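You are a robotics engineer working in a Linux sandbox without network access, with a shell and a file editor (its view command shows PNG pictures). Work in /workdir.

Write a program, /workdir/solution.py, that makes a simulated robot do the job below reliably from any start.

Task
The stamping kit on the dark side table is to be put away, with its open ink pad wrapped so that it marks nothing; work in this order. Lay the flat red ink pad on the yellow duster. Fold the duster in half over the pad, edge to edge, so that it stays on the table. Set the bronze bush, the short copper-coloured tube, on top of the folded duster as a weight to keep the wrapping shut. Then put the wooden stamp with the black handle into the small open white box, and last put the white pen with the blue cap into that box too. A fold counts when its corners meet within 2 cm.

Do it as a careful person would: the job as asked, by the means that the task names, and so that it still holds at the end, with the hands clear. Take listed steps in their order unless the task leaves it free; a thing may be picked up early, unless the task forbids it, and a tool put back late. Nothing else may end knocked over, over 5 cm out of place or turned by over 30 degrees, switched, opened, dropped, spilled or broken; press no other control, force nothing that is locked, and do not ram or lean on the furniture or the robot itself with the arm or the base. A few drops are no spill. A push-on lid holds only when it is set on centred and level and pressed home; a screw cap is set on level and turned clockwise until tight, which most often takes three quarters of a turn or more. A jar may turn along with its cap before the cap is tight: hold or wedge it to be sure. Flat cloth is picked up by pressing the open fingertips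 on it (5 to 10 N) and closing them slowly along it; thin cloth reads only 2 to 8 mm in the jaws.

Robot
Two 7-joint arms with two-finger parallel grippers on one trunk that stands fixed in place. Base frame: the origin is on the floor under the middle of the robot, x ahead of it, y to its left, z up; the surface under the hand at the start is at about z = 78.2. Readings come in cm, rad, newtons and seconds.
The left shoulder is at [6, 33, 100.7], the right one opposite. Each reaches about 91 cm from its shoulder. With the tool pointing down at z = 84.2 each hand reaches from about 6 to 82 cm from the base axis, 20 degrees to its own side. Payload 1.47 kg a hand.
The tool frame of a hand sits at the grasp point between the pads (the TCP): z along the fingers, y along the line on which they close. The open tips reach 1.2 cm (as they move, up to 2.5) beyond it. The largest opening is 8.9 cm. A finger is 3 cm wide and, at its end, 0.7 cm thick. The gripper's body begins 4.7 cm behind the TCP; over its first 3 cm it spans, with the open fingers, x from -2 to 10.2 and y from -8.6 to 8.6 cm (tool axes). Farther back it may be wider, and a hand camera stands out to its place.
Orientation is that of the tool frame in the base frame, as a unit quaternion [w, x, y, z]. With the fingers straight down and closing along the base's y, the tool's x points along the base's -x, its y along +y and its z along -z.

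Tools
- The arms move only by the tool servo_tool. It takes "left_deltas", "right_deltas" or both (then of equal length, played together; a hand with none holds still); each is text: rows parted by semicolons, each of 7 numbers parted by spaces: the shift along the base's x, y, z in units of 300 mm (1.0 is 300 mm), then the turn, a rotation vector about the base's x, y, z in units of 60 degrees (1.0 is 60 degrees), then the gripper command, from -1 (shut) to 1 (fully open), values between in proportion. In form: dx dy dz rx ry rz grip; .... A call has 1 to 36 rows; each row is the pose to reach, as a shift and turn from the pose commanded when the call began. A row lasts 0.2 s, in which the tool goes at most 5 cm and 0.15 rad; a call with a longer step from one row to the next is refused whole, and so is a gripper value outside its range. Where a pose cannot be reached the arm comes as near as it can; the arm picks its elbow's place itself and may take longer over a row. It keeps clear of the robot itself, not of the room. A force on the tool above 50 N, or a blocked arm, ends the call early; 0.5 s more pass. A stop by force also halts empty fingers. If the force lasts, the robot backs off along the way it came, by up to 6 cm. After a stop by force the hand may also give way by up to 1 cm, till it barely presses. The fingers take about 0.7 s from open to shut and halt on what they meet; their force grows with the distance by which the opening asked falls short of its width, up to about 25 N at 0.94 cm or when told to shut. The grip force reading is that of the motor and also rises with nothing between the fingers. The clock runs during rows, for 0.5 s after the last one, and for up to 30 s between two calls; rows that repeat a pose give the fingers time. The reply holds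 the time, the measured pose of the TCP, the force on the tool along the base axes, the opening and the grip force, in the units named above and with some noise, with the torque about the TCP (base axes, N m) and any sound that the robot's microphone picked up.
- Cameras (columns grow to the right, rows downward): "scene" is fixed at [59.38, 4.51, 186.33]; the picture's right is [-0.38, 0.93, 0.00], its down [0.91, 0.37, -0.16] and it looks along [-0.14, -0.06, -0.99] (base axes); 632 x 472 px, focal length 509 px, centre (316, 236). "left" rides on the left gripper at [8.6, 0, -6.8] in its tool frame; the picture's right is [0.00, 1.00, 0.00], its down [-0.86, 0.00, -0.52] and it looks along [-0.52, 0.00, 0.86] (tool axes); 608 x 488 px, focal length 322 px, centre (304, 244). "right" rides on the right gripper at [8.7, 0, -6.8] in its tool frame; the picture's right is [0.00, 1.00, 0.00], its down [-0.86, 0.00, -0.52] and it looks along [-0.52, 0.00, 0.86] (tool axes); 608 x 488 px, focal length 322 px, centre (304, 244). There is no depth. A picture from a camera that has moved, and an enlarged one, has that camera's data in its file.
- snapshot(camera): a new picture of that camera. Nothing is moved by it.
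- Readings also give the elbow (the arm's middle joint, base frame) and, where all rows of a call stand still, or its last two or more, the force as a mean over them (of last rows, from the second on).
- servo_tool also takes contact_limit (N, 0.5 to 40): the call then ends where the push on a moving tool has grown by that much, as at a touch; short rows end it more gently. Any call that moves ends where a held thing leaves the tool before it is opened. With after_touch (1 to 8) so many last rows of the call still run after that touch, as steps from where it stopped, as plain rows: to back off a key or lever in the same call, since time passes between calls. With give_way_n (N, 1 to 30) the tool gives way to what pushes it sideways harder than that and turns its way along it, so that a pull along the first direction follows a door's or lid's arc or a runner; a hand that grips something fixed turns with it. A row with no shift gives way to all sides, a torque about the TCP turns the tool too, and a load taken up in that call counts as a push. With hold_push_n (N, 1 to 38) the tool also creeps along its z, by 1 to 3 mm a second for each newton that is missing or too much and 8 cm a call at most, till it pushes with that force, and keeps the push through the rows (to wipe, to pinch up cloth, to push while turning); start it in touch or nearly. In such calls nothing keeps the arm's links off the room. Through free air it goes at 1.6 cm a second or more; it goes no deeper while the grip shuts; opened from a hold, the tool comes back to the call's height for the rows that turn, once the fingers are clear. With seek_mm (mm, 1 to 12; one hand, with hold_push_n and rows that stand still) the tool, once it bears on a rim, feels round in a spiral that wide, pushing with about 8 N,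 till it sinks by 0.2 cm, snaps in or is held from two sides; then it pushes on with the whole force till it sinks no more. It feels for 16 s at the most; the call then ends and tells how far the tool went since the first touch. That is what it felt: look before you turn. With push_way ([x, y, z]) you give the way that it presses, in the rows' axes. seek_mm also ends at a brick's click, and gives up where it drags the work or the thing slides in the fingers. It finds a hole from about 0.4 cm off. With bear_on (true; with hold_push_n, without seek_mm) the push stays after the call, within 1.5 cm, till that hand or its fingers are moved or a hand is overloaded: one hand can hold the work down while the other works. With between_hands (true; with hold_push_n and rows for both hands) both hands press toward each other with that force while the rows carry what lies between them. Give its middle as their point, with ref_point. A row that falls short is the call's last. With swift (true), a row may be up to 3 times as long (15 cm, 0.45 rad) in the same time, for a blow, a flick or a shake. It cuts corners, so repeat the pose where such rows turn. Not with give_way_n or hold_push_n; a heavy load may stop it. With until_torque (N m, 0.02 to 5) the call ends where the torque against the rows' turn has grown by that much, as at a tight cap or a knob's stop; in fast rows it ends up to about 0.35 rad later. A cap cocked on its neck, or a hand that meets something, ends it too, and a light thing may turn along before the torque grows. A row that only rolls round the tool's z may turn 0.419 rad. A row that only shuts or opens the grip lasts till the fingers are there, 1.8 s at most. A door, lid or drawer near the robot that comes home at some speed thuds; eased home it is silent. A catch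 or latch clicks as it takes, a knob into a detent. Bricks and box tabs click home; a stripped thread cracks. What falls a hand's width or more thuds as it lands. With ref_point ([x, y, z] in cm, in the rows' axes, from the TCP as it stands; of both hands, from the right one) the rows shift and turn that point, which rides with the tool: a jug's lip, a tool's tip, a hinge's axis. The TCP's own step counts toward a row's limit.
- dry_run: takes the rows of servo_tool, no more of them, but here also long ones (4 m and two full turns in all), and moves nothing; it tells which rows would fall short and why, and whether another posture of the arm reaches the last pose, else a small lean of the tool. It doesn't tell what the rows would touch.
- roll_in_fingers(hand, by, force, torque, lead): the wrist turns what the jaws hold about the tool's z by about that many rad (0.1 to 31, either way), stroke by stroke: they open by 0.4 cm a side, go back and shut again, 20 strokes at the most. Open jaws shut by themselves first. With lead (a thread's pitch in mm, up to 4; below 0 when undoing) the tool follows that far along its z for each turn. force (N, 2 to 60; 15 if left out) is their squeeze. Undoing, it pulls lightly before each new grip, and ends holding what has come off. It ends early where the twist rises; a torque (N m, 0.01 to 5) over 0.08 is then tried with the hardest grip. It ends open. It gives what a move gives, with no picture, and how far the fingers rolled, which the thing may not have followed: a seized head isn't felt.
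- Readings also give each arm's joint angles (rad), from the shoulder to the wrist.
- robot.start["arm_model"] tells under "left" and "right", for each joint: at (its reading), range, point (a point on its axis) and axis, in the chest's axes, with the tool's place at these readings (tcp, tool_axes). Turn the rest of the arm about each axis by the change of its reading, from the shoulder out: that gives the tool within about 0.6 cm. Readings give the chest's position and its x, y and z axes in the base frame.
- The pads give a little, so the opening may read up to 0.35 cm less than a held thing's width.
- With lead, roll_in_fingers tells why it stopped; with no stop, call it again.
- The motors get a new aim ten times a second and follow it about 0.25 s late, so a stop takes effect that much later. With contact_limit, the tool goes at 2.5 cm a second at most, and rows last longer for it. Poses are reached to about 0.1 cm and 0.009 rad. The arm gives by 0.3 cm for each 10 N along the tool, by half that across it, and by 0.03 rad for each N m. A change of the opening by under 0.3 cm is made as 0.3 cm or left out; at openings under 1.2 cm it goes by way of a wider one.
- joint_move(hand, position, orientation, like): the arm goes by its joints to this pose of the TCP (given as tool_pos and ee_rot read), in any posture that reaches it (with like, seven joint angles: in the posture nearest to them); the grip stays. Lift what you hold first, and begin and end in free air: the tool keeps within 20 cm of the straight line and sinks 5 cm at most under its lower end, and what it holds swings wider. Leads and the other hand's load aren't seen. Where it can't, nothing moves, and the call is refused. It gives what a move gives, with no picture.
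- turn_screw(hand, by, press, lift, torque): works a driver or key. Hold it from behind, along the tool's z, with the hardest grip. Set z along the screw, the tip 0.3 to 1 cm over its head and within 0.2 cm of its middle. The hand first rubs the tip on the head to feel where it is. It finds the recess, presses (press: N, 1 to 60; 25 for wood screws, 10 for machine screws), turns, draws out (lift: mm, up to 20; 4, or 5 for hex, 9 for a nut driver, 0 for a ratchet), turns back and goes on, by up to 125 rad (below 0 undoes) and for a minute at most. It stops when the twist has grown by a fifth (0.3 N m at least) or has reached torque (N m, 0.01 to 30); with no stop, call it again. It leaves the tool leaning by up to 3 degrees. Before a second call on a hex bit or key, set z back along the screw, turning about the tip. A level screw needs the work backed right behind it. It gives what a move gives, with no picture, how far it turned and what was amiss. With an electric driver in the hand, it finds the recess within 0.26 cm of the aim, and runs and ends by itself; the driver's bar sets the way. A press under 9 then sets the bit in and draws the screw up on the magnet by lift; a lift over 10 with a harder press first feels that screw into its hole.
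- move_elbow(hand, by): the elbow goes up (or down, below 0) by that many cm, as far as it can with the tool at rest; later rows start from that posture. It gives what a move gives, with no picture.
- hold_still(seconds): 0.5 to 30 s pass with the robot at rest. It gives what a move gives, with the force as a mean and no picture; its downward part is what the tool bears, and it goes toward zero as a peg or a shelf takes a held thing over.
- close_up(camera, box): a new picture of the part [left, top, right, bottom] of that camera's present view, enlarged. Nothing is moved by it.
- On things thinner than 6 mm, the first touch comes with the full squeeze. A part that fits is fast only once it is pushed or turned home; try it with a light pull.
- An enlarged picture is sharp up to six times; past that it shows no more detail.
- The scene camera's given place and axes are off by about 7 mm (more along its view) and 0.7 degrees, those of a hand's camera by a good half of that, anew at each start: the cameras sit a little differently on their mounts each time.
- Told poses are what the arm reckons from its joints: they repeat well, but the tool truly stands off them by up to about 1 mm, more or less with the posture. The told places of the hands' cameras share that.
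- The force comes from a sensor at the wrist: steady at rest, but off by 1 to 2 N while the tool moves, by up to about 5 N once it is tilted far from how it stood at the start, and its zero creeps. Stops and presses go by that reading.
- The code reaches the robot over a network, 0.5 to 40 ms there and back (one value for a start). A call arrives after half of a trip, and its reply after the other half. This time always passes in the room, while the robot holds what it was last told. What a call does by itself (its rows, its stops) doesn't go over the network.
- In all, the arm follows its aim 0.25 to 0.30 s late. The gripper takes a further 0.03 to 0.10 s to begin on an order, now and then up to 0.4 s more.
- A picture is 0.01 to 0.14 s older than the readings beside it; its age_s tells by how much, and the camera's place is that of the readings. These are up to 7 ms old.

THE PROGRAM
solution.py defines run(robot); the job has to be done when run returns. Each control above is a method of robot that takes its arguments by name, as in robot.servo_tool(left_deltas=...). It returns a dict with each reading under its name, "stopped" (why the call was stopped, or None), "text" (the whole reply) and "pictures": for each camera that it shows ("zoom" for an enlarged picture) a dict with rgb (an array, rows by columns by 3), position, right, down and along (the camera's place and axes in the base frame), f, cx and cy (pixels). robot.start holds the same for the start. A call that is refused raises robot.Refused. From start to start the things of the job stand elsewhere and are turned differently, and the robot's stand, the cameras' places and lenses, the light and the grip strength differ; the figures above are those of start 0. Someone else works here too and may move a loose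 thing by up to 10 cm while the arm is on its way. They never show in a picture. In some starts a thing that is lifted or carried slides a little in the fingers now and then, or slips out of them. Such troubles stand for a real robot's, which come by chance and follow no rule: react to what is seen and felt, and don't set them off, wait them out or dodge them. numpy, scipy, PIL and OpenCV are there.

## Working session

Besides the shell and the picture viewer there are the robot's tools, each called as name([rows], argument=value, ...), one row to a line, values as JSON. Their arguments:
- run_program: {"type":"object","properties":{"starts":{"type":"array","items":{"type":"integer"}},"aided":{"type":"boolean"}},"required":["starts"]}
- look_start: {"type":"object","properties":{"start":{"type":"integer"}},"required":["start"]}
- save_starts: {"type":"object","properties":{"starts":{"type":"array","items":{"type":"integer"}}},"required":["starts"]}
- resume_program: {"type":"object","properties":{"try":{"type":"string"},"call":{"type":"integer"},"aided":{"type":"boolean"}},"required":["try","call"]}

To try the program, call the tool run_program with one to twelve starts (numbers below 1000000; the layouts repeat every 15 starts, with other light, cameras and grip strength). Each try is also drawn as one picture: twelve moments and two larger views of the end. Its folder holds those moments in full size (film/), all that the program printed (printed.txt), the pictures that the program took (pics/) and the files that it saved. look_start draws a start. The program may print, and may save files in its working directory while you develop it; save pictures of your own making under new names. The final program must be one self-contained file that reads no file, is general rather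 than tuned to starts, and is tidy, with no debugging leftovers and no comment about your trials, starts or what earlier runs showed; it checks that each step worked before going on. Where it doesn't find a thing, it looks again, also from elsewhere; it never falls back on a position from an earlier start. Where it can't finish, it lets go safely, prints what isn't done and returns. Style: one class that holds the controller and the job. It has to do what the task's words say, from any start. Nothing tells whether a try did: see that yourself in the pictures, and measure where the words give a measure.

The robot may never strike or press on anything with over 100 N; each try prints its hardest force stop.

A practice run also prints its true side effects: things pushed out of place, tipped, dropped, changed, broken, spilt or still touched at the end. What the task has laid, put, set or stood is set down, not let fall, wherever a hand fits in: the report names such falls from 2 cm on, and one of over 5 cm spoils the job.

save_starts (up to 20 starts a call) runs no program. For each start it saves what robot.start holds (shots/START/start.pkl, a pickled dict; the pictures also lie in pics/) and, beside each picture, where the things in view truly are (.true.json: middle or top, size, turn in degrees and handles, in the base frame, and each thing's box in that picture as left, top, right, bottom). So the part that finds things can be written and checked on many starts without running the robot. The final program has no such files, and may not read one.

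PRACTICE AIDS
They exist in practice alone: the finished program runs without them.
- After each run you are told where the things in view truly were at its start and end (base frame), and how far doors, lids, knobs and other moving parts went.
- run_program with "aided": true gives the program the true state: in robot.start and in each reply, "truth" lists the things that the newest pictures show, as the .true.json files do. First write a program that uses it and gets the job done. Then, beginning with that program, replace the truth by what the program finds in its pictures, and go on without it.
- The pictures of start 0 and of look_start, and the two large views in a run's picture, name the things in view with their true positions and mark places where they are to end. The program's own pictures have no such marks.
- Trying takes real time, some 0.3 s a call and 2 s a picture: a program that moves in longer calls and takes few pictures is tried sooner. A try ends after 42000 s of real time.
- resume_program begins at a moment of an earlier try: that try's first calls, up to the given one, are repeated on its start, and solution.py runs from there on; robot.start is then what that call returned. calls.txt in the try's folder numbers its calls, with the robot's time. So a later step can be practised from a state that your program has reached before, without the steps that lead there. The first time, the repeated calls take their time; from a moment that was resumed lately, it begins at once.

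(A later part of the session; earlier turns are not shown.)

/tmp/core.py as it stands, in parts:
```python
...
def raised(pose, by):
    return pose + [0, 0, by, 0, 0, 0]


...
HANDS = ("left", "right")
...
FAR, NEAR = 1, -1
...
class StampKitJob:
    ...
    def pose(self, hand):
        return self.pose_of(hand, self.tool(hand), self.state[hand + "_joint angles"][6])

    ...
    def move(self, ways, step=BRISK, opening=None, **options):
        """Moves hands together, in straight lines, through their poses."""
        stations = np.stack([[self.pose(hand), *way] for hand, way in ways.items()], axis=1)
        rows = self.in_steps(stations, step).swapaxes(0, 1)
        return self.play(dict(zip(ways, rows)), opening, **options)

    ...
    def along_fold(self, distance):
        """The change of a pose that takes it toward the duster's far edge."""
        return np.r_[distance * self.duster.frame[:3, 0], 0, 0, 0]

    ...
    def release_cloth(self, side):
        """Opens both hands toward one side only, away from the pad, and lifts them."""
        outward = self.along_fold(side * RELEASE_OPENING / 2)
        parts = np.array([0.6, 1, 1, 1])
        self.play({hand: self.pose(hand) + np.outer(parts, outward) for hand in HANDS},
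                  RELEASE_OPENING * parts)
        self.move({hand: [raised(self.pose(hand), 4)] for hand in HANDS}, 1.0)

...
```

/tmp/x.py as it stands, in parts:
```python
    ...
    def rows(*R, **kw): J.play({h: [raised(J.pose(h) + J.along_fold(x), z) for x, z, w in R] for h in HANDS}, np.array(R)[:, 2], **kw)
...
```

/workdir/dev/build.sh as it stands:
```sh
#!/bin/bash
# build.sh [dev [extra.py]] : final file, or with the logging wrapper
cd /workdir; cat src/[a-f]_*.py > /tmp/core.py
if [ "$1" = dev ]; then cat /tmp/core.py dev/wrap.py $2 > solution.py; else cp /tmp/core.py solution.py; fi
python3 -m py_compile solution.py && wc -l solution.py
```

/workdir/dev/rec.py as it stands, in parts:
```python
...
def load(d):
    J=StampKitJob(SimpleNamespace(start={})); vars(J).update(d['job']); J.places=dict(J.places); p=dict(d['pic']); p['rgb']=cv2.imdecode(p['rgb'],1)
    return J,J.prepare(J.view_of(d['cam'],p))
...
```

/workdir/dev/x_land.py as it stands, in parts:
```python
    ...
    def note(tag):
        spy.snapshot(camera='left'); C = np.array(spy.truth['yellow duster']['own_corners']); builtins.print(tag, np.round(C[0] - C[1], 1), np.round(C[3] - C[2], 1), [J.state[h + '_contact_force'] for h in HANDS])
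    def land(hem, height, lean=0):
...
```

run_program(starts=[0,318630,5,71510,127,527092,131,57326,133,148,1,148591], aided=true)

```text
start 0: the program ran to its end; ended at 37 s after 18 calls; force stops 0; side effects: none; picture: runs/031_start0/film.png
truly, at the start (base frame, cm): red ink pad middle [41.1, 20.6, 78.8], turned -96.0 degrees; yellow duster middle [50.9, -5.2, 78.2], its own corners [[62.2, 6.0, 78.3], [40.4, 6.3, 78.3], [40.1, -15.7, 78.3], [61.9, -16.0, 78.3]], 100% lying open; side table top top [48.1, -5.0, 78.2], turned -179.0 degrees; bronze bush middle [29.1, -38.4, 79.7], turned -84.0 degrees; paid stamp middle [38.9, -37.4, 82.1], turned 82.0 degrees; small white box middle [53.4, -29.1, 81.7], turned 66.0 degrees; ballpoint pen middle [36.9, -8.8, 78.6], turned -99.0 degrees; picking list middle [58.8, 20.1, 78.2], its own corners [[47.5, 26.3, 78.2], [49.3, 11.6, 78.2], [70.1, 14.0, 78.2], [68.4, 28.7, 78.2]], 100% lying open; mini oven flex middle [71.0, -44.5, 109.4]
truly, at the end (base frame, cm): red ink pad middle [41.1, 20.6, 78.8], turned -96.0 degrees; yellow duster middle [43.9, -4.5, 78.5], its own corners [[38.1, 6.8, 78.8], [39.6, 6.9, 78.3], [39.5, -15.1, 78.3], [38.2, -15.0, 78.8]], 52% lying open; side table top top [48.1, -5.0, 78.2], turned -179.0 degrees; bronze bush middle [29.1, -38.4, 79.7], turned -84.0 degrees; paid stamp middle [38.9, -37.4, 82.1], turned 82.0 degrees; small white box middle [53.4, -29.1, 81.7], turned 66.0 degrees; ballpoint pen middle [36.9, -8.8, 78.6], turned -99.0 degrees; picking list middle [58.8, 20.1, 78.2], its own corners [[47.5, 26.3, 78.2], [49.3, 11.6, 78.2], [70.1, 14.0, 78.2], [68.4, 28.7, 78.2]], 100% lying open; microwave flex middle [70.9, -42.2, 95.2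]

start 318630: the program ran to its end; ended at 37 s after 18 calls; force stops 0; side effects: none; picture: runs/031_start318630/film.png
truly, at the start (base frame, cm): red ink pad middle [41.1, 20.6, 78.6], turned -96.0 degrees; yellow duster middle [50.9, -5.2, 78.0], its own corners [[62.2, 6.0, 78.0], [40.4, 6.3, 78.0], [40.1, -15.7, 78.0], [61.9, -16.0, 78.0]], 100% lying open; side table top top [48.1, -5.0, 77.9], turned -179.0 degrees; bronze bush middle [29.1, -38.4, 79.4], turned -84.0 degrees; paid stamp middle [38.9, -37.4, 81.8], turned 82.0 degrees; small white box middle [53.4, -29.1, 81.4], turned 66.0 degrees; ballpoint pen middle [36.9, -8.8, 78.4], turned -99.0 degrees; mini oven flex middle [71.0, -44.5, 109.1]; microwave flex middle [70.9, -42.2, 95.0]; picking list middle [58.8, 20.1, 77.9], its own corners [[47.5, 26.3, 78.0], [49.3, 11.6, 77.9], [70.1, 14.0, 77.9], [68.4, 28.7, 77.9]], 100% lying open
truly, at the end (base frame, cm): red ink pad middle [41.1, 20.6, 78.6], turned -96.0 degrees; yellow duster middle [44.0, -5.3, 78.3], its own corners [[38.8, 5.9, 78.9], [40.9, 6.2, 78.0], [39.9, -15.8, 78.0], [38.2, -15.7, 79.0]], 53% lying open; side table top top [48.1, -5.0, 77.9], turned -179.0 degrees; bronze bush middle [29.1, -38.4, 79.4], turned -84.0 degrees; paid stamp middle [38.9, -37.4, 81.8], turned 82.0 degrees; small white box middle [53.4, -29.1, 81.4], turned 66.0 degrees; ballpoint pen middle [36.9, -8.8, 78.4], turned -99.0 degrees; picking list middle [58.8, 20.1, 77.9], its own corners [[47.5, 26.3, 78.0], [49.3, 11.6, 77.9], [70.1, 14.0, 77.9], [68.4, 28.7, 77.9]], 100% lying open

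start 5: the program ran to its end; ended at 36 s after 18 calls; force stops 0; side effects: none; picture: runs/031_start5/film.png
truly, at the start (base frame, cm): red ink pad middle [46.1, 16.7, 79.1], turned 7.0 degrees; yellow duster middle [57.1, -7.3, 78.5], its own corners [[68.4, 4.0, 78.5], [46.6, 4.1, 78.5], [46.3, -17.9, 78.5], [68.1, -18.1, 78.6]], 100% lying open; side table top top [54.3, -7.1, 78.4], turned -179.0 degrees; bronze bush middle [42.4, -40.3, 79.9], turned -120.0 degrees; paid stamp middle [39.2, -28.6, 82.3], turned -136.0 degrees; small white box middle [62.4, -38.8, 81.9], turned -49.0 degrees; ballpoint pen middle [34.7, -10.2, 78.9], turned 64.0 degrees; picking list middle [64.9, 18.0, 78.5], its own corners [[53.6, 24.1, 78.5], [55.4, 9.4, 78.5], [76.2, 12.0, 78.5], [74.4, 26.7, 78.5]], 100% lying open
truly, at the end (base frame, cm): red ink pad middle [46.1, 16.7, 79.1], turned 7.0 degrees; yellow duster middle [49.7, -7.7, 78.8], its own corners [[44.6, 3.6, 79.6], [46.3, 3.8, 78.5], [45.5, -18.2, 78.5], [44.1, -17.8, 80.4]], 53% lying open; side table top top [54.3, -7.1, 78.4], turned -179.0 degrees; bronze bush middle [42.4, -40.3, 79.9], turned -120.0 degrees; paid stamp middle [39.2, -28.6, 82.3], turned -136.0 degrees; small white box middle [62.4, -38.8, 81.9], turned -49.0 degrees; ballpoint pen middle [34.7, -10.2, 78.9], turned 64.0 degrees; picking list middle [64.9, 18.0, 78.5], its own corners [[53.6, 24.1, 78.5], [55.4, 9.4, 78.5], [76.2, 12.0, 78.5], [74.4, 26.7, 78.5]], 100% lying open; microwave flex middle [77.3, -44.3, 95.5]

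start 71510: the program ran to its end; ended at 37 s after 18 calls; force stops 0; side effects: none; picture: runs/031_start71510/film.png
truly, at the start (base frame, cm): red ink pad middle [46.1, 16.7, 77.9], turned 7.0 degrees; yellow duster middle [57.1, -7.3, 77.4], its own corners [[68.4, 4.0, 77.4], [46.6, 4.1, 77.4], [46.3, -17.9, 77.4], [68.1, -18.1, 77.4]], 100% lying open; side table top top [54.3, -7.1, 77.3], turned -179.0 degrees; bronze bush middle [42.4, -40.3, 78.8], turned -120.0 degrees; paid stamp middle [39.2, -28.6, 81.2], turned -136.0 degrees; small white box middle [62.4, -38.8, 80.8], turned -49.0 degrees; ballpoint pen middle [34.7, -10.2, 77.7], turned 64.0 degrees; mini oven flex middle [77.3, -46.6, 108.5]; microwave flex middle [77.3, -44.3, 94.4]; picking list middle [64.9, 18.0, 77.3], its own corners [[53.6, 24.1, 77.3], [55.4, 9.4, 77.3], [76.2, 12.0, 77.3], [74.4, 26.7, 77.3]], 100% lying open
truly, at the end (base frame, cm): red ink pad middle [46.1, 16.7, 77.9], turned 7.0 degrees; yellow duster middle [49.9, -7.5, 77.7], its own corners [[44.4, 3.6, 78.3], [46.4, 4.0, 77.4], [46.2, -18.1, 77.4], [44.4, -18.0, 78.5]], 53% lying open; side table top top [54.3, -7.1, 77.3], turned -179.0 degrees; bronze bush middle [42.4, -40.3, 78.8], turned -120.0 degrees; paid stamp middle [39.2, -28.6, 81.2], turned -136.0 degrees; small white box middle [62.4, -38.8, 80.8], turned -49.0 degrees; ballpoint pen middle [34.7, -10.2, 77.7], turned 64.0 degrees; picking list middle [64.9, 18.0, 77.3], its own corners [[53.6, 24.1, 77.3], [55.4, 9.4, 77.3], [76.2, 12.0, 77.3], [74.4, 26.7, 77.3]], 100% lying open; microwave flex middle [77.3, -44.3, 94.4]

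start 127: the program ran to its end; ended at 36 s after 18 calls; force stops 0; side effects: none; picture: runs/031_start127/film.png
truly, at the start (base frame, cm): red ink pad middle [33.6, 13.5, 78.2], turned -34.0 degrees; yellow duster middle [56.2, -3.4, 77.6], its own corners [[66.8, 8.5, 77.6], [45.0, 7.5, 77.6], [45.9, -14.5, 77.6], [67.7, -13.5, 77.6]], 100% lying open; side table top top [53.3, -3.3, 77.5], turned -176.0 degrees; bronze bush middle [37.6, -23.0, 79.0], turned 47.0 degrees; paid stamp middle [44.7, -37.4, 81.4], turned -170.0 degrees; small white box middle [67.4, -28.1, 81.0], turned 35.0 degrees; ballpoint pen middle [34.0, -13.6, 78.0], turned 27.0 degrees
truly, at the end (base frame, cm): red ink pad middle [33.6, 13.5, 78.2], turned -34.0 degrees; yellow duster middle [49.5, -4.0, 77.9], its own corners [[43.9, 7.2, 78.5], [45.8, 7.4, 77.6], [45.7, -14.6, 77.6], [43.8, -14.5, 78.5]], 53% lying open; side table top top [53.3, -3.3, 77.5], turned -176.0 degrees; bronze bush middle [37.6, -23.0, 79.0], turned 47.0 degrees; paid stamp middle [44.7, -37.4, 81.4], turned -170.0 degrees; small white box middle [67.4, -28.1, 81.0], turned 35.0 degrees; ballpoint pen middle [34.0, -13.6, 78.0], turned 27.0 degrees; picking list middle [62.6, 22.4, 77.5], its own corners [[51.0, 27.8, 77.6], [53.5, 13.3, 77.5], [74.2, 16.9, 77.5], [71.6, 31.5, 77.5]], 100% lying open; microwave flex middle [78.2, -39.2, 94.6]

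start 527092: the program ran to its end; ended at 36 s after 18 calls; force stops 0; side effects: none; picture: runs/031_start527092/film.png
truly, at the start (base frame, cm): red ink pad middle [33.6, 13.5, 78.2], turned -34.0 degrees; yellow duster middle [56.2, -3.4, 77.6], its own corners [[66.8, 8.5, 77.6], [45.0, 7.5, 77.6], [45.9, -14.5, 77.6], [67.7, -13.5, 77.7]], 100% lying open; side table top top [53.3, -3.3, 77.5], turned -176.0 degrees; bronze bush middle [37.6, -23.0, 79.0], turned 47.0 degrees; paid stamp middle [44.7, -37.4, 81.4], turned -170.0 degrees; small white box middle [67.4, -28.1, 81.0], turned 35.0 degrees; ballpoint pen middle [34.0, -13.6, 78.0], turned 27.0 degrees; picking list middle [62.6, 22.4, 77.6], its own corners [[51.0, 27.8, 77.6], [53.5, 13.3, 77.6], [74.2, 16.9, 77.6], [71.6, 31.5, 77.6]], 100% lying open
truly, at the end (base frame, cm): red ink pad middle [33.6, 13.5, 78.2], turned -34.0 degrees; yellow duster middle [49.5, -3.9, 77.9], its own corners [[44.0, 7.4, 78.6], [45.8, 7.5, 77.6], [45.7, -14.5, 77.6], [43.9, -14.4, 78.5]], 53% lying open; side table top top [53.3, -3.3, 77.5], turned -176.0 degrees; bronze bush middle [37.6, -23.0, 79.0], turned 47.0 degrees; paid stamp middle [44.7, -37.4, 81.4], turned -170.0 degrees; small white box middle [67.4, -28.1, 81.0], turned 35.0 degrees; ballpoint pen middle [34.0, -13.6, 78.0], turned 27.0 degrees; picking list middle [62.6, 22.4, 77.6], its own corners [[51.0, 27.8, 77.6], [53.5, 13.3, 77.6], [74.2, 16.9, 77.6], [71.6, 31.5, 77.6]], 100% lying open; microwave flex middle [78.2, -39.2, 94.6]

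start 131: the program ran to its end; ended at 37 s after 18 calls; force stops 0; side effects: none; picture: runs/031_start131/film.png
truly, at the start (base frame, cm): red ink pad middle [35.4, 23.6, 78.3], turned 27.0 degrees; yellow duster middle [56.7, -6.0, 77.7], its own corners [[68.1, 5.2, 77.7], [46.3, 5.5, 77.8], [45.8, -16.5, 77.7], [67.6, -16.9, 77.8]], 100% lying open; side table top top [53.9, -5.8, 77.7], turned -180.0 degrees; bronze bush middle [42.1, -15.1, 79.1], turned 171.0 degrees; paid stamp middle [38.4, -31.8, 81.5], turned -92.0 degrees; small white box middle [66.1, -32.0, 81.1], turned 82.0 degrees; ballpoint pen middle [36.7, 1.7, 78.1], turned -22.0 degrees
truly, at the end (base frame, cm): red ink pad middle [35.4, 23.6, 78.3], turned 27.0 degrees; yellow duster middle [49.4, -6.0, 78.0], its own corners [[44.3, 5.3, 78.6], [45.7, 5.4, 77.7], [45.3, -16.6, 77.7], [43.5, -16.0, 78.4]], 52% lying open; side table top top [53.9, -5.8, 77.7], turned -180.0 degrees; bronze bush middle [41.1, -15.0, 79.1], turned 168.0 degrees; paid stamp middle [38.4, -31.8, 81.5], turned -92.0 degrees; small white box middle [66.1, -32.0, 81.1], turned 82.0 degrees; ballpoint pen middle [36.7, 1.7, 78.1], turned -22.0 degrees; picking list middle [64.7, 19.3, 77.7], its own corners [[53.5, 25.4, 77.7], [55.1, 10.7, 77.7], [76.0, 13.1, 77.7], [74.3, 27.8, 77.7]], 100% lying open

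start 57326: the program ran to its end; ended at 36 s after 18 calls; force stops 0; side effects: none; picture: runs/031_start57326/film.png
truly, at the start (base frame, cm): red ink pad middle [35.4, 23.7, 78.4], turned 27.0 degrees; yellow duster middle [56.7, -6.0, 77.9], its own corners [[68.1, 5.2, 77.9], [46.3, 5.5, 77.9], [45.8, -16.5, 77.9], [67.6, -16.8, 77.9]], 100% lying open; side table top top [53.9, -5.8, 77.8], turned -180.0 degrees; bronze bush middle [42.1, -15.1, 79.3], turned 171.0 degrees; paid stamp middle [38.4, -31.8, 81.7], turned -92.0 degrees; small white box middle [66.1, -32.0, 81.3], turned 82.0 degrees; ballpoint pen middle [36.7, 1.7, 78.2], turned -22.0 degrees
truly, at the end (base frame, cm): red ink pad middle [35.4, 23.7, 78.4], turned 27.0 degrees; yellow duster middle [49.2, -6.1, 78.1], its own corners [[43.9, 5.2, 78.8], [45.8, 5.3, 77.9], [45.4, -16.7, 77.9], [43.2, -15.9, 78.0]], 54% lying open; side table top top [53.9, -5.8, 77.8], turned -180.0 degrees; bronze bush middle [41.1, -15.0, 79.3], turned 168.0 degrees; paid stamp middle [38.4, -31.8, 81.7], turned -92.0 degrees; small white box middle [66.1, -32.0, 81.3], turned 82.0 degrees; ballpoint pen middle [36.7, 1.7, 78.2], turned -22.0 degrees; picking list middle [64.7, 19.3, 77.8], its own corners [[53.5, 25.5, 77.8], [55.1, 10.8, 77.8], [76.0, 13.1, 77.8], [74.3, 27.8, 77.8]], 100% lying open

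start 133: the program ran to its end; ended at 36 s after 18 calls; force stops 0; side effects: none; picture: runs/031_start133/film.png
truly, at the start (base frame, cm): red ink pad middle [36.0, 23.8, 78.1], turned -164.0 degrees; yellow duster middle [56.0, -3.6, 77.5], its own corners [[66.3, 8.6, 77.5], [44.5, 6.9, 77.6], [46.2, -15.1, 77.5], [67.9, -13.4, 77.6]], 100% lying open; side table top top [53.2, -3.7, 77.5], turned -174.0 degrees; bronze bush middle [54.8, -32.8, 79.0], turned 44.0 degrees; paid stamp middle [37.4, -15.8, 81.4], turned -81.0 degrees; small white box middle [69.5, -28.1, 81.0], turned 131.0 degrees; ballpoint pen middle [32.5, -0.2, 77.9], turned -91.0 degrees; picking list middle [61.6, 22.3, 77.5], its own corners [[49.8, 27.4, 77.5], [52.9, 12.9, 77.5], [73.4, 17.2, 77.5], [70.4, 31.7, 77.5]], 100% lying open; office light switch middle [68.7, 51.2, 115.0], turned to 50.0 degrees (shut 0.0, open 50.0)
truly, at the end (base frame, cm): red ink pad middle [36.0, 23.8, 78.1], turned -164.0 degrees; yellow duster middle [48.8, -4.2, 77.8], its own corners [[42.5, 6.2, 79.3], [44.3, 6.9, 77.6], [45.7, -15.1, 77.5], [44.3, -15.0, 78.5]], 52% lying open; side table top top [53.2, -3.7, 77.5], turned -174.0 degrees; bronze bush middle [54.8, -32.8, 79.0], turned 44.0 degrees; paid stamp middle [37.4, -15.8, 81.4], turned -81.0 degrees; small white box middle [69.5, -28.1, 81.0], turned 131.0 degrees; ballpoint pen middle [32.5, -0.2, 77.9], turned -91.0 degrees; picking list middle [61.6, 22.3, 77.5], its own corners [[49.8, 27.4, 77.5], [52.9, 12.9, 77.5], [73.4, 17.2, 77.5], [70.4, 31.7, 77.5]], 100% lying open; microwave flex middle [79.3, -38.7, 94.5]
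truly, parts that move: office light switch turns from 0 (shut) to 50 (open) degrees: 50 at the start, 50 to 50 on the way, 50 at the end

start 148: the program ran to its end; ended at 36 s after 18 calls; force stops 0; side effects: none; picture: runs/031_start148/film.png
truly, at the start (base frame, cm): red ink pad middle [36.0, 23.8, 78.3], turned -164.0 degrees; yellow duster middle [56.0, -3.6, 77.7], its own corners [[66.3, 8.6, 77.7], [44.5, 6.9, 77.7], [46.2, -15.1, 77.7], [67.9, -13.4, 77.7]], 100% lying open; side table top top [53.2, -3.7, 77.6], turned -174.0 degrees; bronze bush middle [54.8, -32.8, 79.1], turned 44.0 degrees; paid stamp middle [37.4, -15.8, 81.5], turned -81.0 degrees; small white box middle [69.5, -28.1, 81.1], turned 131.0 degrees; ballpoint pen middle [32.5, -0.2, 78.1], turned -91.0 degrees; picking list middle [61.6, 22.3, 77.7], its own corners [[49.8, 27.4, 77.7], [52.9, 12.9, 77.6], [73.4, 17.2, 77.6], [70.4, 31.7, 77.7]], 100% lying open; microwave flex middle [79.3, -38.7, 94.7]; mini oven flex middle [79.5, -41.0, 108.8]
truly, at the end (base frame, cm): red ink pad middle [36.0, 23.8, 78.3], turned -164.0 degrees; yellow duster middle [49.1, -5.0, 78.0], its own corners [[42.8, 5.8, 78.6], [44.3, 6.1, 77.7], [46.0, -15.9, 77.7], [44.8, -15.7, 78.4]], 53% lying open; side table top top [53.2, -3.7, 77.6], turned -174.0 degrees; bronze bush middle [54.8, -32.8, 79.1], turned 44.0 degrees; paid stamp middle [37.4, -15.8, 81.5], turned -81.0 degrees; small white box middle [69.5, -28.1, 81.1], turned 131.0 degrees; ballpoint pen middle [32.5, -0.2, 78.1], turned -91.0 degrees; picking list middle [61.6, 22.3, 77.7], its own corners [[49.8, 27.4, 77.7], [52.9, 12.9, 77.6], [73.4, 17.2, 77.6], [70.4, 31.7, 77.7]], 100% lying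 open; microwave flex middle [79.3, -38.7, 94.7]

start 1: the program ran to its end; ended at 37 s after 18 calls; force stops 0; side effects: none; picture: runs/031_start1/film.png
truly, at the start (base frame, cm): red ink pad middle [37.6, 21.0, 79.1], turned 6.0 degrees; yellow duster middle [59.8, -2.7, 78.6], its own corners [[70.7, 8.8, 78.6], [48.9, 8.4, 78.6], [49.3, -13.6, 78.6], [71.0, -13.2, 78.6]], 100% lying open; side table top top [57.0, -2.6, 78.5], turned -178.0 degrees; bronze bush middle [41.9, -29.4, 80.0], turned -113.0 degrees; paid stamp middle [37.6, -36.2, 82.4], turned -16.0 degrees; small white box middle [62.4, -26.8, 82.0], turned -29.0 degrees; ballpoint pen middle [36.7, -7.2, 78.9], turned 56.0 degrees
truly, at the end (base frame, cm): red ink pad middle [37.6, 21.0, 79.1], turned 6.0 degrees; yellow duster middle [52.9, -4.0, 78.9], its own corners [[48.5, 7.7, 79.5], [50.4, 7.7, 78.6], [48.0, -14.1, 78.6], [47.2, -13.4, 80.5]], 53% lying open; side table top top [57.0, -2.6, 78.5], turned -178.0 degrees; bronze bush middle [41.9, -29.4, 80.0], turned -113.0 degrees; paid stamp middle [37.6, -36.2, 82.4], turned -16.0 degrees; small white box middle [62.4, -26.8, 82.0], turned -29.0 degrees; ballpoint pen middle [36.7, -7.2, 78.9], turned 56.0 degrees; picking list middle [66.9, 22.8, 78.5], its own corners [[55.4, 28.6, 78.5], [57.6, 13.9, 78.5], [78.4, 17.0, 78.5], [76.2, 31.7, 78.5]], 100% lying open

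start 148591: the program ran to its end; ended at 36 s after 18 calls; force stops 0; side effects: none; picture: runs/031_start148591/film.png
truly, at the start (base frame, cm): red ink pad middle [37.6, 21.0, 78.1], turned 6.0 degrees; yellow duster middle [59.8, -2.7, 77.6], its own corners [[70.7, 8.8, 77.6], [48.9, 8.4, 77.6], [49.3, -13.6, 77.6], [71.0, -13.2, 77.6]], 100% lying open; side table top top [57.0, -2.6, 77.5], turned -178.0 degrees; bronze bush middle [41.9, -29.4, 79.0], turned -113.0 degrees; paid stamp middle [37.6, -36.2, 81.4], turned -16.0 degrees; small white box middle [62.4, -26.8, 81.0], turned -29.0 degrees; ballpoint pen middle [36.7, -7.2, 77.9], turned 56.0 degrees
truly, at the end (base frame, cm): red ink pad middle [37.6, 21.0, 78.1], turned 6.0 degrees; yellow duster middle [52.7, -3.1, 77.8], its own corners [[47.7, 8.3, 78.5], [49.0, 8.3, 77.6], [48.6, -13.7, 77.6], [46.9, -13.3, 78.3]], 53% lying open; side table top top [57.0, -2.6, 77.5], turned -178.0 degrees; bronze bush middle [41.9, -29.4, 79.0], turned -113.0 degrees; paid stamp middle [37.6, -36.2, 81.4], turned -16.0 degrees; small white box middle [62.4, -26.8, 81.0], turned -29.0 degrees; ballpoint pen middle [36.7, -7.2, 77.9], turned 56.0 degrees; picking list middle [66.9, 22.8, 77.5], its own corners [[55.4, 28.6, 77.5], [57.6, 13.9, 77.5], [78.4, 17.0, 77.5], [76.2, 31.7, 77.5]], 100% lying open
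```

```bash
cd /workdir; grep -h RES runs/031_*/log.txt | tr -s ' ' | sed 's/\[ /[/g; s/ \]/]/g' | sort
```

```text
RES (1.1, 2.0, 0.04, 0, 6) 0 [0. -1. -0.1] [0. -1. -0.1] [0.29, 0.2] | [-2. -0.3 1.] [-1.4 0.1 1.2] | [-2.1 -0.3 0.9] [-1.7 0.1 1.]
RES (1.1, 2.0, 0.04, 0, 6) 0 [0.1 -0.9 0.3] [0.2 -0.9 0.3] [0.24, 0.16] | [-0.3 -0.1 0.9] [-0.5 0.3 1.4] | [-1.5 -0.1 0.5] [-1.3 0.1 0.5]
RES (1.1, 2.3, 0.04, 0, 6) 11 [0. -0.9 0.2] [0. -1. 0.2] [0.23, 0.2] | [-1.8 -0.1 0.9] [-1.7 0.8 0.8] | [-1.9 -0.1 0.9] [-2.2 0.8 0.1]
RES (1.1, 2.3, 0.04, 0, 6) 11 [0.2 -0.9 -0.1] [0.5 -0.4 -0.5] [0.23, 0.19] | [-1.5 -0.1 0.9] [-0.4 0.5 1.9] | [-1.4 -0.1 0.9] [-1.8 0.6 0.7]
RES (1.1, 2.6, 0.04, 0, 6) 13 [0.1 -0.8 0.1] [0. -0.9 0.1] [0.25, 0.25] | [-0.6 -0.9 2.4] [-1.1 0.2 1.3] | [-1.8 -0.7 1.7] [-1.4 0.1 1.]
RES (1.1, 2.6, 0.04, 0, 6) 13 [0.1 -1. 0.1] [0.1 -1. -0.] [0.23, 0.2] | [-1.5 -0.3 0.9] [-0.6 0.2 1.1] | [-1.5 -0.3 0.9] [-1.2 0.2 0.7]
RES (2.3, 2.0, 0.04, 0, 6) 5 [0. -2.1 0.1] [0.3 -2. -0.3] [0.25, 0.25] | [-1.6 -0.2 1.1] [1.1 0.8 2.] | [-1.7 -0.2 1.1] [-1.4 0.4 1.9]
RES (2.3, 2.0, 0.04, 0, 6) 5 [0.4 -2.2 -0.1] [0.3 -2.1 -0.2] [0.29, 0.25] | [-2.1 -0.3 0.9] [-1.4 0.2 1.5] | [-2. -0.4 0.9] [-1.8 0.1 1.1]
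RES (2.3, 2.3, 0.04, 0, 6) 7 [0. -2.2 0.1] [0.1 -2.1 0.1] [0.23, 0.23] | [-1.7 -0.1 1.] [-0.7 0.4 1.5] | [-1.8 -0.1 1.] [-1.8 0.1 0.9]
RES (2.3, 2.3, 0.04, 0, 6) 7 [0.1 -2.1 0.2] [0.1 -2.1 0.2] [0.23, 0.23] | [-1.8 -0.2 0.9] [-0.2 0.5 1.5] | [-1.9 -0.2 0.9] [-1.9 0.1 0.9]
RES (2.3, 2.6, 0.04, 0, 6) 1 [0.1 -1.9 -0.1] [0.9 -1.2 -0.8] [0.25, 0.25] | [-1.8 0. 1.] [0. 0.9 2.2] | [-1.9 0. 0.9] [-0.8 0.7 1.9]
RES (2.3, 2.6, 0.04, 0, 6) 1 [0.3 -2.1 0.] [0.2 -1.9 -0.3] [0.24, 0.24] | [-1.3 -0.2 1.1] [0.2 0.6 1.8] | [-1.3 0. 0.9] [-1.7 0.4 0.7]
```

```bash
cd /workdir
(cat dev/x_land.py; cat <<'EOF'
def script(J, land, rows, note):
    land(1.1, 0.8); P = {h: J.pose(h) for h in HANDS}
    J.release_cloth(NEAR); note('released')
    at = lambda x, z: {h: raised(P[h] + J.along_fold(x), z - .8) for h in HANDS}
    def go(*S, step=1., **kw): J.move({h: [at(*s)[h] for s in S] for h in HANDS}, step, **kw)
    go((1.8, 4), (1.8, .45), opening=0); go((-.4, .45), step=.5); note('stroked')
    rows(*[(0, 0, 0)] * 4, hold_push_n=5); note('pressed')
    go((-.4, 4), *[(-.4, 4)] * 5); note('up')
EOF
) > /tmp/x.py; dev/build.sh dev /tmp/x.py
```

```text
1443 solution.py
```

resume_program(try="021_start527092", call=44, aided=true)

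```text
start 527092: the program ran to its end; ended at 127 s after 12 calls; force stops 0; side effects: none; picture: runs/032_start527092/film.png
truly, at the start (base frame, cm): red ink pad middle [33.6, 13.5, 78.2], turned -34.0 degrees; yellow duster middle [56.2, -3.4, 77.6], its own corners [[66.8, 8.5, 77.6], [45.0, 7.5, 77.6], [45.9, -14.5, 77.6], [67.7, -13.5, 77.7]], 100% lying open; side table top top [53.3, -3.3, 77.5], turned -176.0 degrees; bronze bush middle [37.6, -23.0, 79.0], turned 47.0 degrees; paid stamp middle [44.7, -37.4, 81.4], turned -170.0 degrees; small white box middle [67.4, -28.1, 81.0], turned 35.0 degrees; ballpoint pen middle [34.0, -13.6, 78.0], turned 27.0 degrees; picking list middle [62.6, 22.4, 77.6], its own corners [[51.0, 27.8, 77.6], [53.5, 13.3, 77.6], [74.2, 16.9, 77.6], [71.6, 31.5, 77.6]], 100% lying open
truly, at the end (base frame, cm): yellow duster middle [50.4, -3.7, 78.1], its own corners [[45.6, 7.2, 78.6], [45.4, 7.5, 77.6], [46.2, -14.4, 77.6], [45.6, -14.0, 79.0]], 50% lying open; side table top top [53.3, -3.3, 77.5], turned -176.0 degrees; bronze bush middle [37.6, -23.0, 79.0], turned 47.0 degrees; paid stamp middle [44.7, -37.4, 81.4], turned -170.0 degrees; small white box middle [67.4, -28.1, 81.0], turned 35.0 degrees; ballpoint pen middle [34.0, -13.6, 78.0], turned 27.0 degrees; picking list middle [62.6, 22.4, 77.6], its own corners [[51.0, 27.8, 77.6], [53.5, 13.3, 77.6], [74.2, 16.9, 77.6], [71.6, 31.5, 77.6]], 100% lying open; microwave flex middle [78.2, -39.2, 94.6]
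released [ 0.2 -0.3  1. ] [0.7 0.7 1.6] [[0.4, -0.3, 0.1], [0.0, 0.2, 0.2]]
stroked [ 0.1 -0.3  1. ] [-0.5  0.5  1.4] [[0.3, -0.1, 0.3], [-0.2, 0.3, 0.7]]
pressed [ 0.2 -0.4  0.9] [-0.8  0.3  0.9] [[-0.6, 1.2, 5.8], [-1.6, -0.8, 6.1]]
up [ 0.2 -0.3  1. ] [-0.6  0.4  1.4] [[0.4, 0.3, -0.2], [0.0, 0.4, -0.2]]
```

resume_program(try="021_start71510", call=44, aided=true)

```text
start 71510: the program ran to its end; ended at 128 s after 12 calls; force stops 0; side effects: none; picture: runs/033_start71510/film.png
truly, at the start (base frame, cm): red ink pad middle [46.1, 16.7, 77.9], turned 7.0 degrees; yellow duster middle [57.1, -7.3, 77.4], its own corners [[68.4, 4.0, 77.4], [46.6, 4.1, 77.4], [46.3, -17.9, 77.4], [68.1, -18.1, 77.4]], 100% lying open; side table top top [54.3, -7.1, 77.3], turned -179.0 degrees; bronze bush middle [42.4, -40.3, 78.8], turned -120.0 degrees; paid stamp middle [39.2, -28.6, 81.2], turned -136.0 degrees; small white box middle [62.4, -38.8, 80.8], turned -49.0 degrees; ballpoint pen middle [34.7, -10.2, 77.7], turned 64.0 degrees; mini oven flex middle [77.3, -46.6, 108.5]; microwave flex middle [77.3, -44.3, 94.4]; picking list middle [64.9, 18.0, 77.3], its own corners [[53.6, 24.1, 77.3], [55.4, 9.4, 77.3], [76.2, 12.0, 77.3], [74.4, 26.7, 77.3]], 100% lying open
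truly, at the end (base frame, cm): yellow duster middle [51.4, -7.3, 77.8], its own corners [[46.8, 4.0, 78.3], [47.1, 4.0, 77.4], [46.8, -17.8, 77.4], [46.4, -17.2, 78.9]], 50% lying open; side table top top [54.3, -7.1, 77.3], turned -179.0 degrees; bronze bush middle [42.4, -40.3, 78.8], turned -120.0 degrees; paid stamp middle [39.2, -28.6, 81.2], turned -136.0 degrees; small white box middle [62.4, -38.8, 80.8], turned -49.0 degrees; ballpoint pen middle [34.7, -10.2, 77.7], turned 64.0 degrees; picking list middle [64.9, 18.0, 77.3], its own corners [[53.6, 24.1, 77.3], [55.4, 9.4, 77.3], [76.2, 12.0, 77.3], [74.4, 26.7, 77.3]], 100% lying open; microwave flex middle [77.3, -44.3, 94.4]
released [-0.3  0.   0.9] [0.2 0.6 1.6] [[-0.1, -0.2, 0.1], [0.2, 0.3, -0.5]]
stroked [-0.3  0.   0.9] [-0.1  0.6  1.6] [[0.2, -0.1, 0.2], [0.5, 0.2, 0.0]]
pressed [ 0.1 -0.1  1. ] [-0.5  0.6  1.3] [[0.1, 0.6, 5.1], [-1.4, -0.6, 6.8]]
up [-0.3  0.   0.9] [-0.4  0.6  1.5] [[0.2, -0.5, 0.3], [-0.1, 0.1, -0.2]]
```

```bash
cd /workdir && wc -l src/*.py && cat dev/build.sh && cat src/a_head.py src/b_move.py
```

```text
  184 src/a_head.py
  139 src/b_move.py
  325 src/c_see.py
  121 src/d_find.py
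  302 src/e_plan.py
  276 src/f_job.py
 1347 total
#!/bin/bash
# build.sh [dev [extra.py]] : final file, or with the logging wrapper
cd /workdir; cat src/[a-f]_*.py > /tmp/core.py
if [ "$1" = dev ]; then cat /tmp/core.py dev/wrap.py $2 > solution.py; else cp /tmp/core.py solution.py; fi
python3 -m py_compile solution.py && wc -l solution.py
"""Puts the stamping kit away: wraps the ink pad in the duster, weights the wrapping with the
bush, then puts the stamp and the pen into the box.

Lengths are in cm and angles in rad. A *frame* is a 4 x 4 matrix, in base axes unless it says
otherwise. A *pose* of a hand is [x, y, z, yaw, lean x, lean y]: its yaw counts whole turns of
the wrist, and its lean is the way in which the fingers point off straight down.
"""
from collections import Counter, namedtuple
from contextlib import suppress
from copy import copy
from functools import partial
from itertools import combinations, product
from types import SimpleNamespace

import cv2
import numpy as np
from scipy.ndimage import maximum_filter1d
from scipy.optimize import least_squares
from scipy.spatial import cKDTree
from scipy.spatial.transform import Rotation


# ------------------------------------------------------------------------------------ geometry

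def shift(x=0.0, y=0.0, z=0.0):
    frame = np.eye(4)
    frame[:3, 3] = x, y, z
    return frame


def turn(x=0.0, y=0.0, z=0.0):
    frame = np.eye(4)
    frame[:3, :3] = cv2.Rodrigues(np.array([x, y, z], float))[0]
    return frame


def out_of(frame, points):
    """Points given in a frame, in the axes that the frame is given in."""
    return np.asarray(points, float) @ frame[:3, :3].T + frame[:3, 3]


def into(frame, points):
    return (np.asarray(points, float) - frame[:3, 3]) @ frame[:3, :3]


def unit(vector):
    return vector / np.linalg.norm(vector)


def heading(vector):
    return np.arctan2(vector[1], vector[0])


def raised(pose, by):
    return pose + [0, 0, by, 0, 0, 0]


def prism(outline, low, high):
    heights = np.linspace(low, high, int(np.ceil((high - low) / 0.8)) + 1)
    return np.array([(x, y, z) for z in heights for x, y in outline])


def block(length, width, low, high):
    """Points on the sides of an upright block."""
    xs, ys = (np.linspace(-side / 2, side / 2, int(1.5 * side) + 2) for side in (length, width))
    return prism([*product(xs, ys[[0, -1]]), *product(xs[[0, -1]], ys[1:-1])], low, high)


def drum(radius, low, high):
    """Points on the side of an upright cylinder."""
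    angles = np.linspace(0, 2 * np.pi, 20, endpoint=False)
    return prism(radius * np.c_[np.cos(angles), np.sin(angles)], low, high)


def rod(radius, start, end, height):
    """Points on the side of a cylinder that lies along x."""
    return drum(radius, start, end)[:, ::-1] + [0, 0, height]


# ----------------------------------------------------------------------------------- the robot

HANDS = ("left", "right")
CAMERAS = ("scene",) + HANDS
SIDE = {"left": 1, "right": -1}
SHOULDER = {hand: np.array([6.0, 33.0 * SIDE[hand], 100.7]) for hand in HANDS}
PARKED = {"left": np.array([29.0, 51.0, 106.0, 1.5, 0, 0]),
          "right": np.array([22.0, -21.0, 109.0, -0.2, 0, 0])}
FINGERS_DOWN = np.diag([-1.0, 1.0, -1.0, 1.0])
WIDE_OPEN = 8.9
JAW_DEPTH = 5.0                            # how far a thing may stand up above where it is held
WRIST_BEHIND, WRIST_ASIDE = 24.7, 7.6      # the wrist's centre, from the TCP
WRIST_RANGE = 14.5, 63.4                   # its distance from the shoulder
ROLL_MARGIN = 0.15                         # kept from the ends of the last joint
SWING = 14.0                               # the room that a hand needs to turn round
FOREARM_ROOM = 11.0                        # and that the forearm likes beside the wrist
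# A finger's half width and thickness, from a distance behind its tip on.
FINGER_SHAPE = ((1.5, 0.7, 0.0), (1.5, 1.3, 2.2), (1.8, 2.4, 4.6), (1.8, 3.4, 5.4),
                (1.8, 4.1, 6.0), (1.8, 5.1, 6.45))

MOST_ROWS = 36
BRISK, CAREFUL, GENTLE = 4.0, 2.5, 0.4     # the longest shift in a row
TURN_STEP = 0.12                           # the longest turn in a row
TOUCH = 2.5                                # the rise in force, in N, that counts as a touch
HOVER = 13.0                               # the TCP's height at which a hand passes over all things
LOOKOUT = 23.0                             # and at which it looks for a thing
CARRY_GAP = 1.8                            # the height at which a load passes over what is below
TAKE_HOLD, LET_GO = 1.6, 1.2               # how much wider than a thing the jaws open for that
FIRM_GRIP = 1.5                            # the greatest penalty of a grip for a long way


def tip_length(opening):
    """How far the fingertips reach beyond the TCP."""
    return np.interp(opening, [0, 3, 5, 7, WIDE_OPEN], [2.45, 2.45, 2.23, 1.83, 1.2])


# ---------------------------------------------------------------------------------- the things

# How a part stands out from what is round it: weights of log red, green and blue, and by how
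# much at least.
LIGHT, WHITE, DARK = ((1, 0, 0), 0.1), ((0, 0, 1), 0.1), ((0, -1, 0), 0.2)
GREY, BLUE, RED, BRONZE = ((-1, 0, 1), 0), ((-1, 0, 1), 0.3), ((1, -1, 0), 0.3), ((1, 0, -1), 0.1)

# A place to grip: its middle, its width, how far the fingertips go past it, and the axis along
# which the jaws close, or None where the thing is round.
Hold = namedtuple("Hold", "point width depth axis", defaults=[None])

# A thing's frame lies under its middle, with x along its length. Its parts are convex, listed
# from the bottom up, each with its contrast or None. It looks the same after a turn by `period`,
# shows best at the height `level`, and may come to rest turned by one of its `falls`.
Thing = namedtuple("Thing", "parts period level holds falls", defaults=[(), ()])

PEN_HALF = 7.1
KNOB = np.vstack([drum(0.75, 4.4, 4.4), drum(1.45, 5.9, 6.4), drum(1.0, 7.7, 7.7)])
THINGS = {
    "pad": Thing(
        parts=[(block(10, 7, 0, 1.2), GREY), (block(8.8, 5.8, 1.3, 1.3), RED)],
        period=np.pi, level=1.3, holds=[Hold((0, 0, 0.7), 7.0, 0.6, axis=1)]),
    "bush": Thing(
        parts=[(drum(2.2, 0, 3), BRONZE), (drum(2.2, 3, 3), LIGHT), (drum(1.6, 3, 3), DARK)],
        period=0.0, level=3.0, holds=[Hold((0, 0, 1.5), 4.4, 1.0)]),
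    "stamp": Thing(
        parts=[(block(5.6, 2.7, 0, 0.4), None), (block(6, 3, 0.4, 2.2), LIGHT),
               (drum(0.7, 2.2, 4.4), None), (KNOB, GREY)],
        period=np.pi, level=2.2, falls=[turn(x=np.pi / 2), turn(y=1.9)],
        holds=[Hold((0, 0, 5.9), 2.9, 2.2), Hold((0, 0, 1.3), 3.0, 1.5, axis=1),
               Hold((0, 0, 1.3), 6.0, 1.2, axis=0)]),
    "pen": Thing(
        parts=[(rod(0.42, -PEN_HALF, 2, 0.45), WHITE), (rod(0.48, 2, PEN_HALF, 0.48), BLUE)],
        period=2 * np.pi, level=0.45,
        holds=[Hold((x, 0, 0.45), 1.0, 0.5) for x in (-1.5, 1.5, -3, 3, -4.5, 4.5, -6, 6)]),
    "box": Thing(
        parts=[(block(15.2, 11.2, 0, 7), None), (block(16, 12, 0, 7), None),
               (block(16, 12, 7, 7), LIGHT), (block(15.2, 11.2, 7, 7), None)],
        period=np.pi, level=7.0),
}
BOX_INSIDE = np.array([7.6, 5.6])          # half its length and width
BOX_FLOOR, BOX_HEIGHT = 0.4, 7.0
FOR_THE_BOX = ("stamp", "pen")
CLOTH = 0.15                               # the duster's thickness
TABLE_ROUGHLY = 78.2                       # where the cameras begin to look for the table top
WALL_FITTINGS = 3.0                        # how far things stand out from the wall behind it
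GOOD_MATCH = 0.4                           # the score that confirms a thing at its last place
NEW_MATCH = 0.48                           # the score that finds it at a new one
SURE_MATCH = 0.55                          # the score above which no other place is tried
MOST_TRIES = 10                            # at any one step
GOALS = ("lay the pad on the duster", "fold the duster over the pad",
         "set the bush on the duster", "put the stamp into the box", "put the pen into the box")

# ------------------------------------------------------------------------------------ the fold

FAR, NEAR = 1, -1
PAD_FROM_MIDDLE = 5.2
WRAPPED_HEIGHT = 1.6
BITE = 2.3                                 # how far from the far edge the inner finger presses
PINCH_INSET = 1.1                          # and how far from the side edge
PINCH_OPENING = BITE + 0.8
ARC = 0.42                                 # the height of the corners' way, to its length
HEM = 1.1                                  # how much of that stays turned up
LANDING_HEIGHT = 0.8                       # the fingertips' height when they let go
RELEASE_OPENING = 2.0


class StampKitJob:
    """Sees, plans and moves. A step that goes wrong raises RuntimeError and is tried again."""

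    def __init__(self, robot):
        self.robot = robot
        self.state = dict(robot.start)
        self.asked_opening = dict.fromkeys(HANDS, WIDE_OPEN)
        self.mounts = {camera: np.zeros(6) for camera in CAMERAS}
        self.top = TABLE_ROUGHLY
        self.table = self.table_half = self.paper = self.duster = None
        self.places = {}            # each thing's frame, as last seen
        self.load = None            # what a hand carries
        self.ink_shows = True
        self.bite = BITE
        self.undone = list(GOALS)
        self.shunned = []           # poses at which a move has failed

    # -------------------------------------------------------------------------------- moving

    def opening(self, hand):
        return self.state[hand + "_grip_width"]

    def tool(self, hand):
        rotation = Rotation.from_quat(np.roll(self.state[hand + "_ee_rot"], -1))
        return shift(*self.state[hand + "_tool_pos"]) @ turn(*rotation.as_rotvec())

    def pose(self, hand):
        return self.pose_of(hand, self.tool(hand), self.state[hand + "_joint angles"][6])

    @staticmethod
    def frame_of(pose):
        return shift(*pose[:3]) @ turn(pose[5], -pose[4]) @ turn(z=pose[3]) @ FINGERS_DOWN

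    @staticmethod
    def pose_of(hand, frame, last_joint=0.0):
        """A tool frame's pose, with the yaw that has the last joint nearest to this angle."""
        along = frame[:3, 2]
        aside = max(np.linalg.norm(along[:2]), 1e-9)
        lean = along[:2] / aside * np.arctan2(aside, -along[2])
        yaw = heading(-(turn(-lean[1], lean[0]) @ frame)[:3, 0])
        near = heading(frame[:3, 3] - SHOULDER[hand]) + SIDE[hand] * (np.pi + last_joint)
        return np.r_[frame[:3, 3], near + (yaw - near + np.pi) % (2 * np.pi) - np.pi, lean]

    def play(self, ways, openings=None, **options):
        """Sends each hand through its poses, a row each; tells whether a touch ended that."""
        count = len(next(iter(ways.values())))
        for first in range(0, count, MOST_ROWS):
            deltas = {}
            for hand, way in ways.items():
                now, rows = self.tool(hand), []
                for row in range(first, min(first + MOST_ROWS, count)):
                    if openings is not None:
                        self.asked_opening[hand] = np.broadcast_to(openings, count)[row]
                    frame = self.frame_of(way[row])
                    rotation = Rotation.from_matrix(frame[:3, :3] @ now[:3, :3].T).as_rotvec()
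                    values = [*(frame - now)[:3, 3] / 30, *rotation / np.radians(60),
                              2 * self.asked_opening[hand] / WIDE_OPEN - 1]
                    rows.append(" ".join(f"{value:.5f}" for value in values))
                deltas[hand + "_deltas"] = "; ".join(rows)
            self.state.update(self.robot.servo_tool(**deltas, **options))
            stop = self.state["stopped"]
            if stop and "as much as was asked" in stop:
                return True
            if stop:
                raise RuntimeError(stop)
        return False

    @staticmethod
    def in_steps(stations, step):
        """Fills in the rows between stations, each of which has one pose for each hand."""
        rows = []
        for start, end in zip(stations, stations[1:]):
            count = max(np.linalg.norm((end - start)[..., :3], axis=-1).max() / step,
                        np.linalg.norm((end - start)[..., 3:], axis=-1).max() / TURN_STEP)
            rows += list(np.linspace(start, end, int(count) + 2)[1:])
        return np.array(rows + rows[-1:])

    def move(self, ways, step=BRISK, opening=None, **options):
        """Moves hands together, in straight lines, through their poses."""
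        stations = np.stack([[self.pose(hand), *way] for hand, way in ways.items()], axis=1)
        rows = self.in_steps(stations, step).swapaxes(0, 1)
        return self.play(dict(zip(ways, rows)), opening, **options)

    def feel(self, hand, pose):
        """Moves slowly to a pose, or till the hand touches something; tells whether it did."""
        return self.move({hand: [pose]}, GENTLE, contact_limit=TOUCH)

    def descend(self, ways):
        """Lowers hands through what should be free air."""
        if self.move(ways, CAREFUL, contact_limit=2 * TOUCH):
            raise RuntimeError("a hand met something on its way down")

    def set_jaws(self, hand, opening):
        self.play({hand: [self.pose(hand)] * 2}, opening)

    def hover(self, pose, height=HOVER):
        return raised(pose, max(0.0, self.top + height - pose[2]))

    def off_the_walls(self, pose):
        """The nearest pose at which the hand and the arm have room to turn."""
        spot = into(self.table, pose[:3])
        spot[0] = min(spot[0], self.table_half[0] - SWING)
        spot[1] = max(spot[1], SWING - self.table_half[1])
        return np.r_[out_of(self.table, spot), pose[3:]]

    def route(self, start, end):
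        """A way between two poses on which the wrist turns only well away from the walls."""
        if np.linalg.norm((end - start)[3:]) < 0.15:
            return [start, start, end, end]
        return [start, self.off_the_walls(start), self.off_the_walls(end), end]

    def tuck_elbow(self):
        """Lifts the right elbow back over its arm if it has swung out toward the counter."""
        out = heading(self.pose("right")[:3] - SHOULDER["right"])
        if into(shift(*SHOULDER["right"]) @ turn(z=out), self.state["right_elbow"])[1] < -3:
            self.state.update(self.robot.move_elbow(hand="right", by=10))

    def follow(self, ways, last_leg, step, opening=None):
        """Moves hands along their ways, minding the elbow before so many last poses."""
        self.move({hand: way[:-last_leg] for hand, way in ways.items()}, step, opening)
        if "right" in ways:
            self.tuck_elbow()
        self.move({hand: way[-last_leg:] for hand, way in ways.items()}, step)

    def travel(self, goals, opening=None):
        """Takes empty hands to their poses, above all things; the other hand is parked first."""
        idle = {hand: PARKED[hand] for hand in HANDS if hand not in goals
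                and np.linalg.norm(self.pose(hand) - PARKED[hand]) > 2}
        for poses, width in ((idle, None), (goals, opening)):
            if poses:
                self.follow({hand: self.route(self.hover(self.pose(hand)), pose)
                             for hand, pose in poses.items()}, 1, BRISK, width)
        for hand, pose in goals.items():
            self.confirm_pose(hand, pose)

    def confirm_pose(self, hand, pose):
        error = self.pose(hand) - pose
        if np.linalg.norm(error[:3]) > 0.8 or np.linalg.norm(error[3:]) > 0.08:
            self.shunned.append(pose)
            raise RuntimeError(f"the {hand} hand did not get where it was sent")
```

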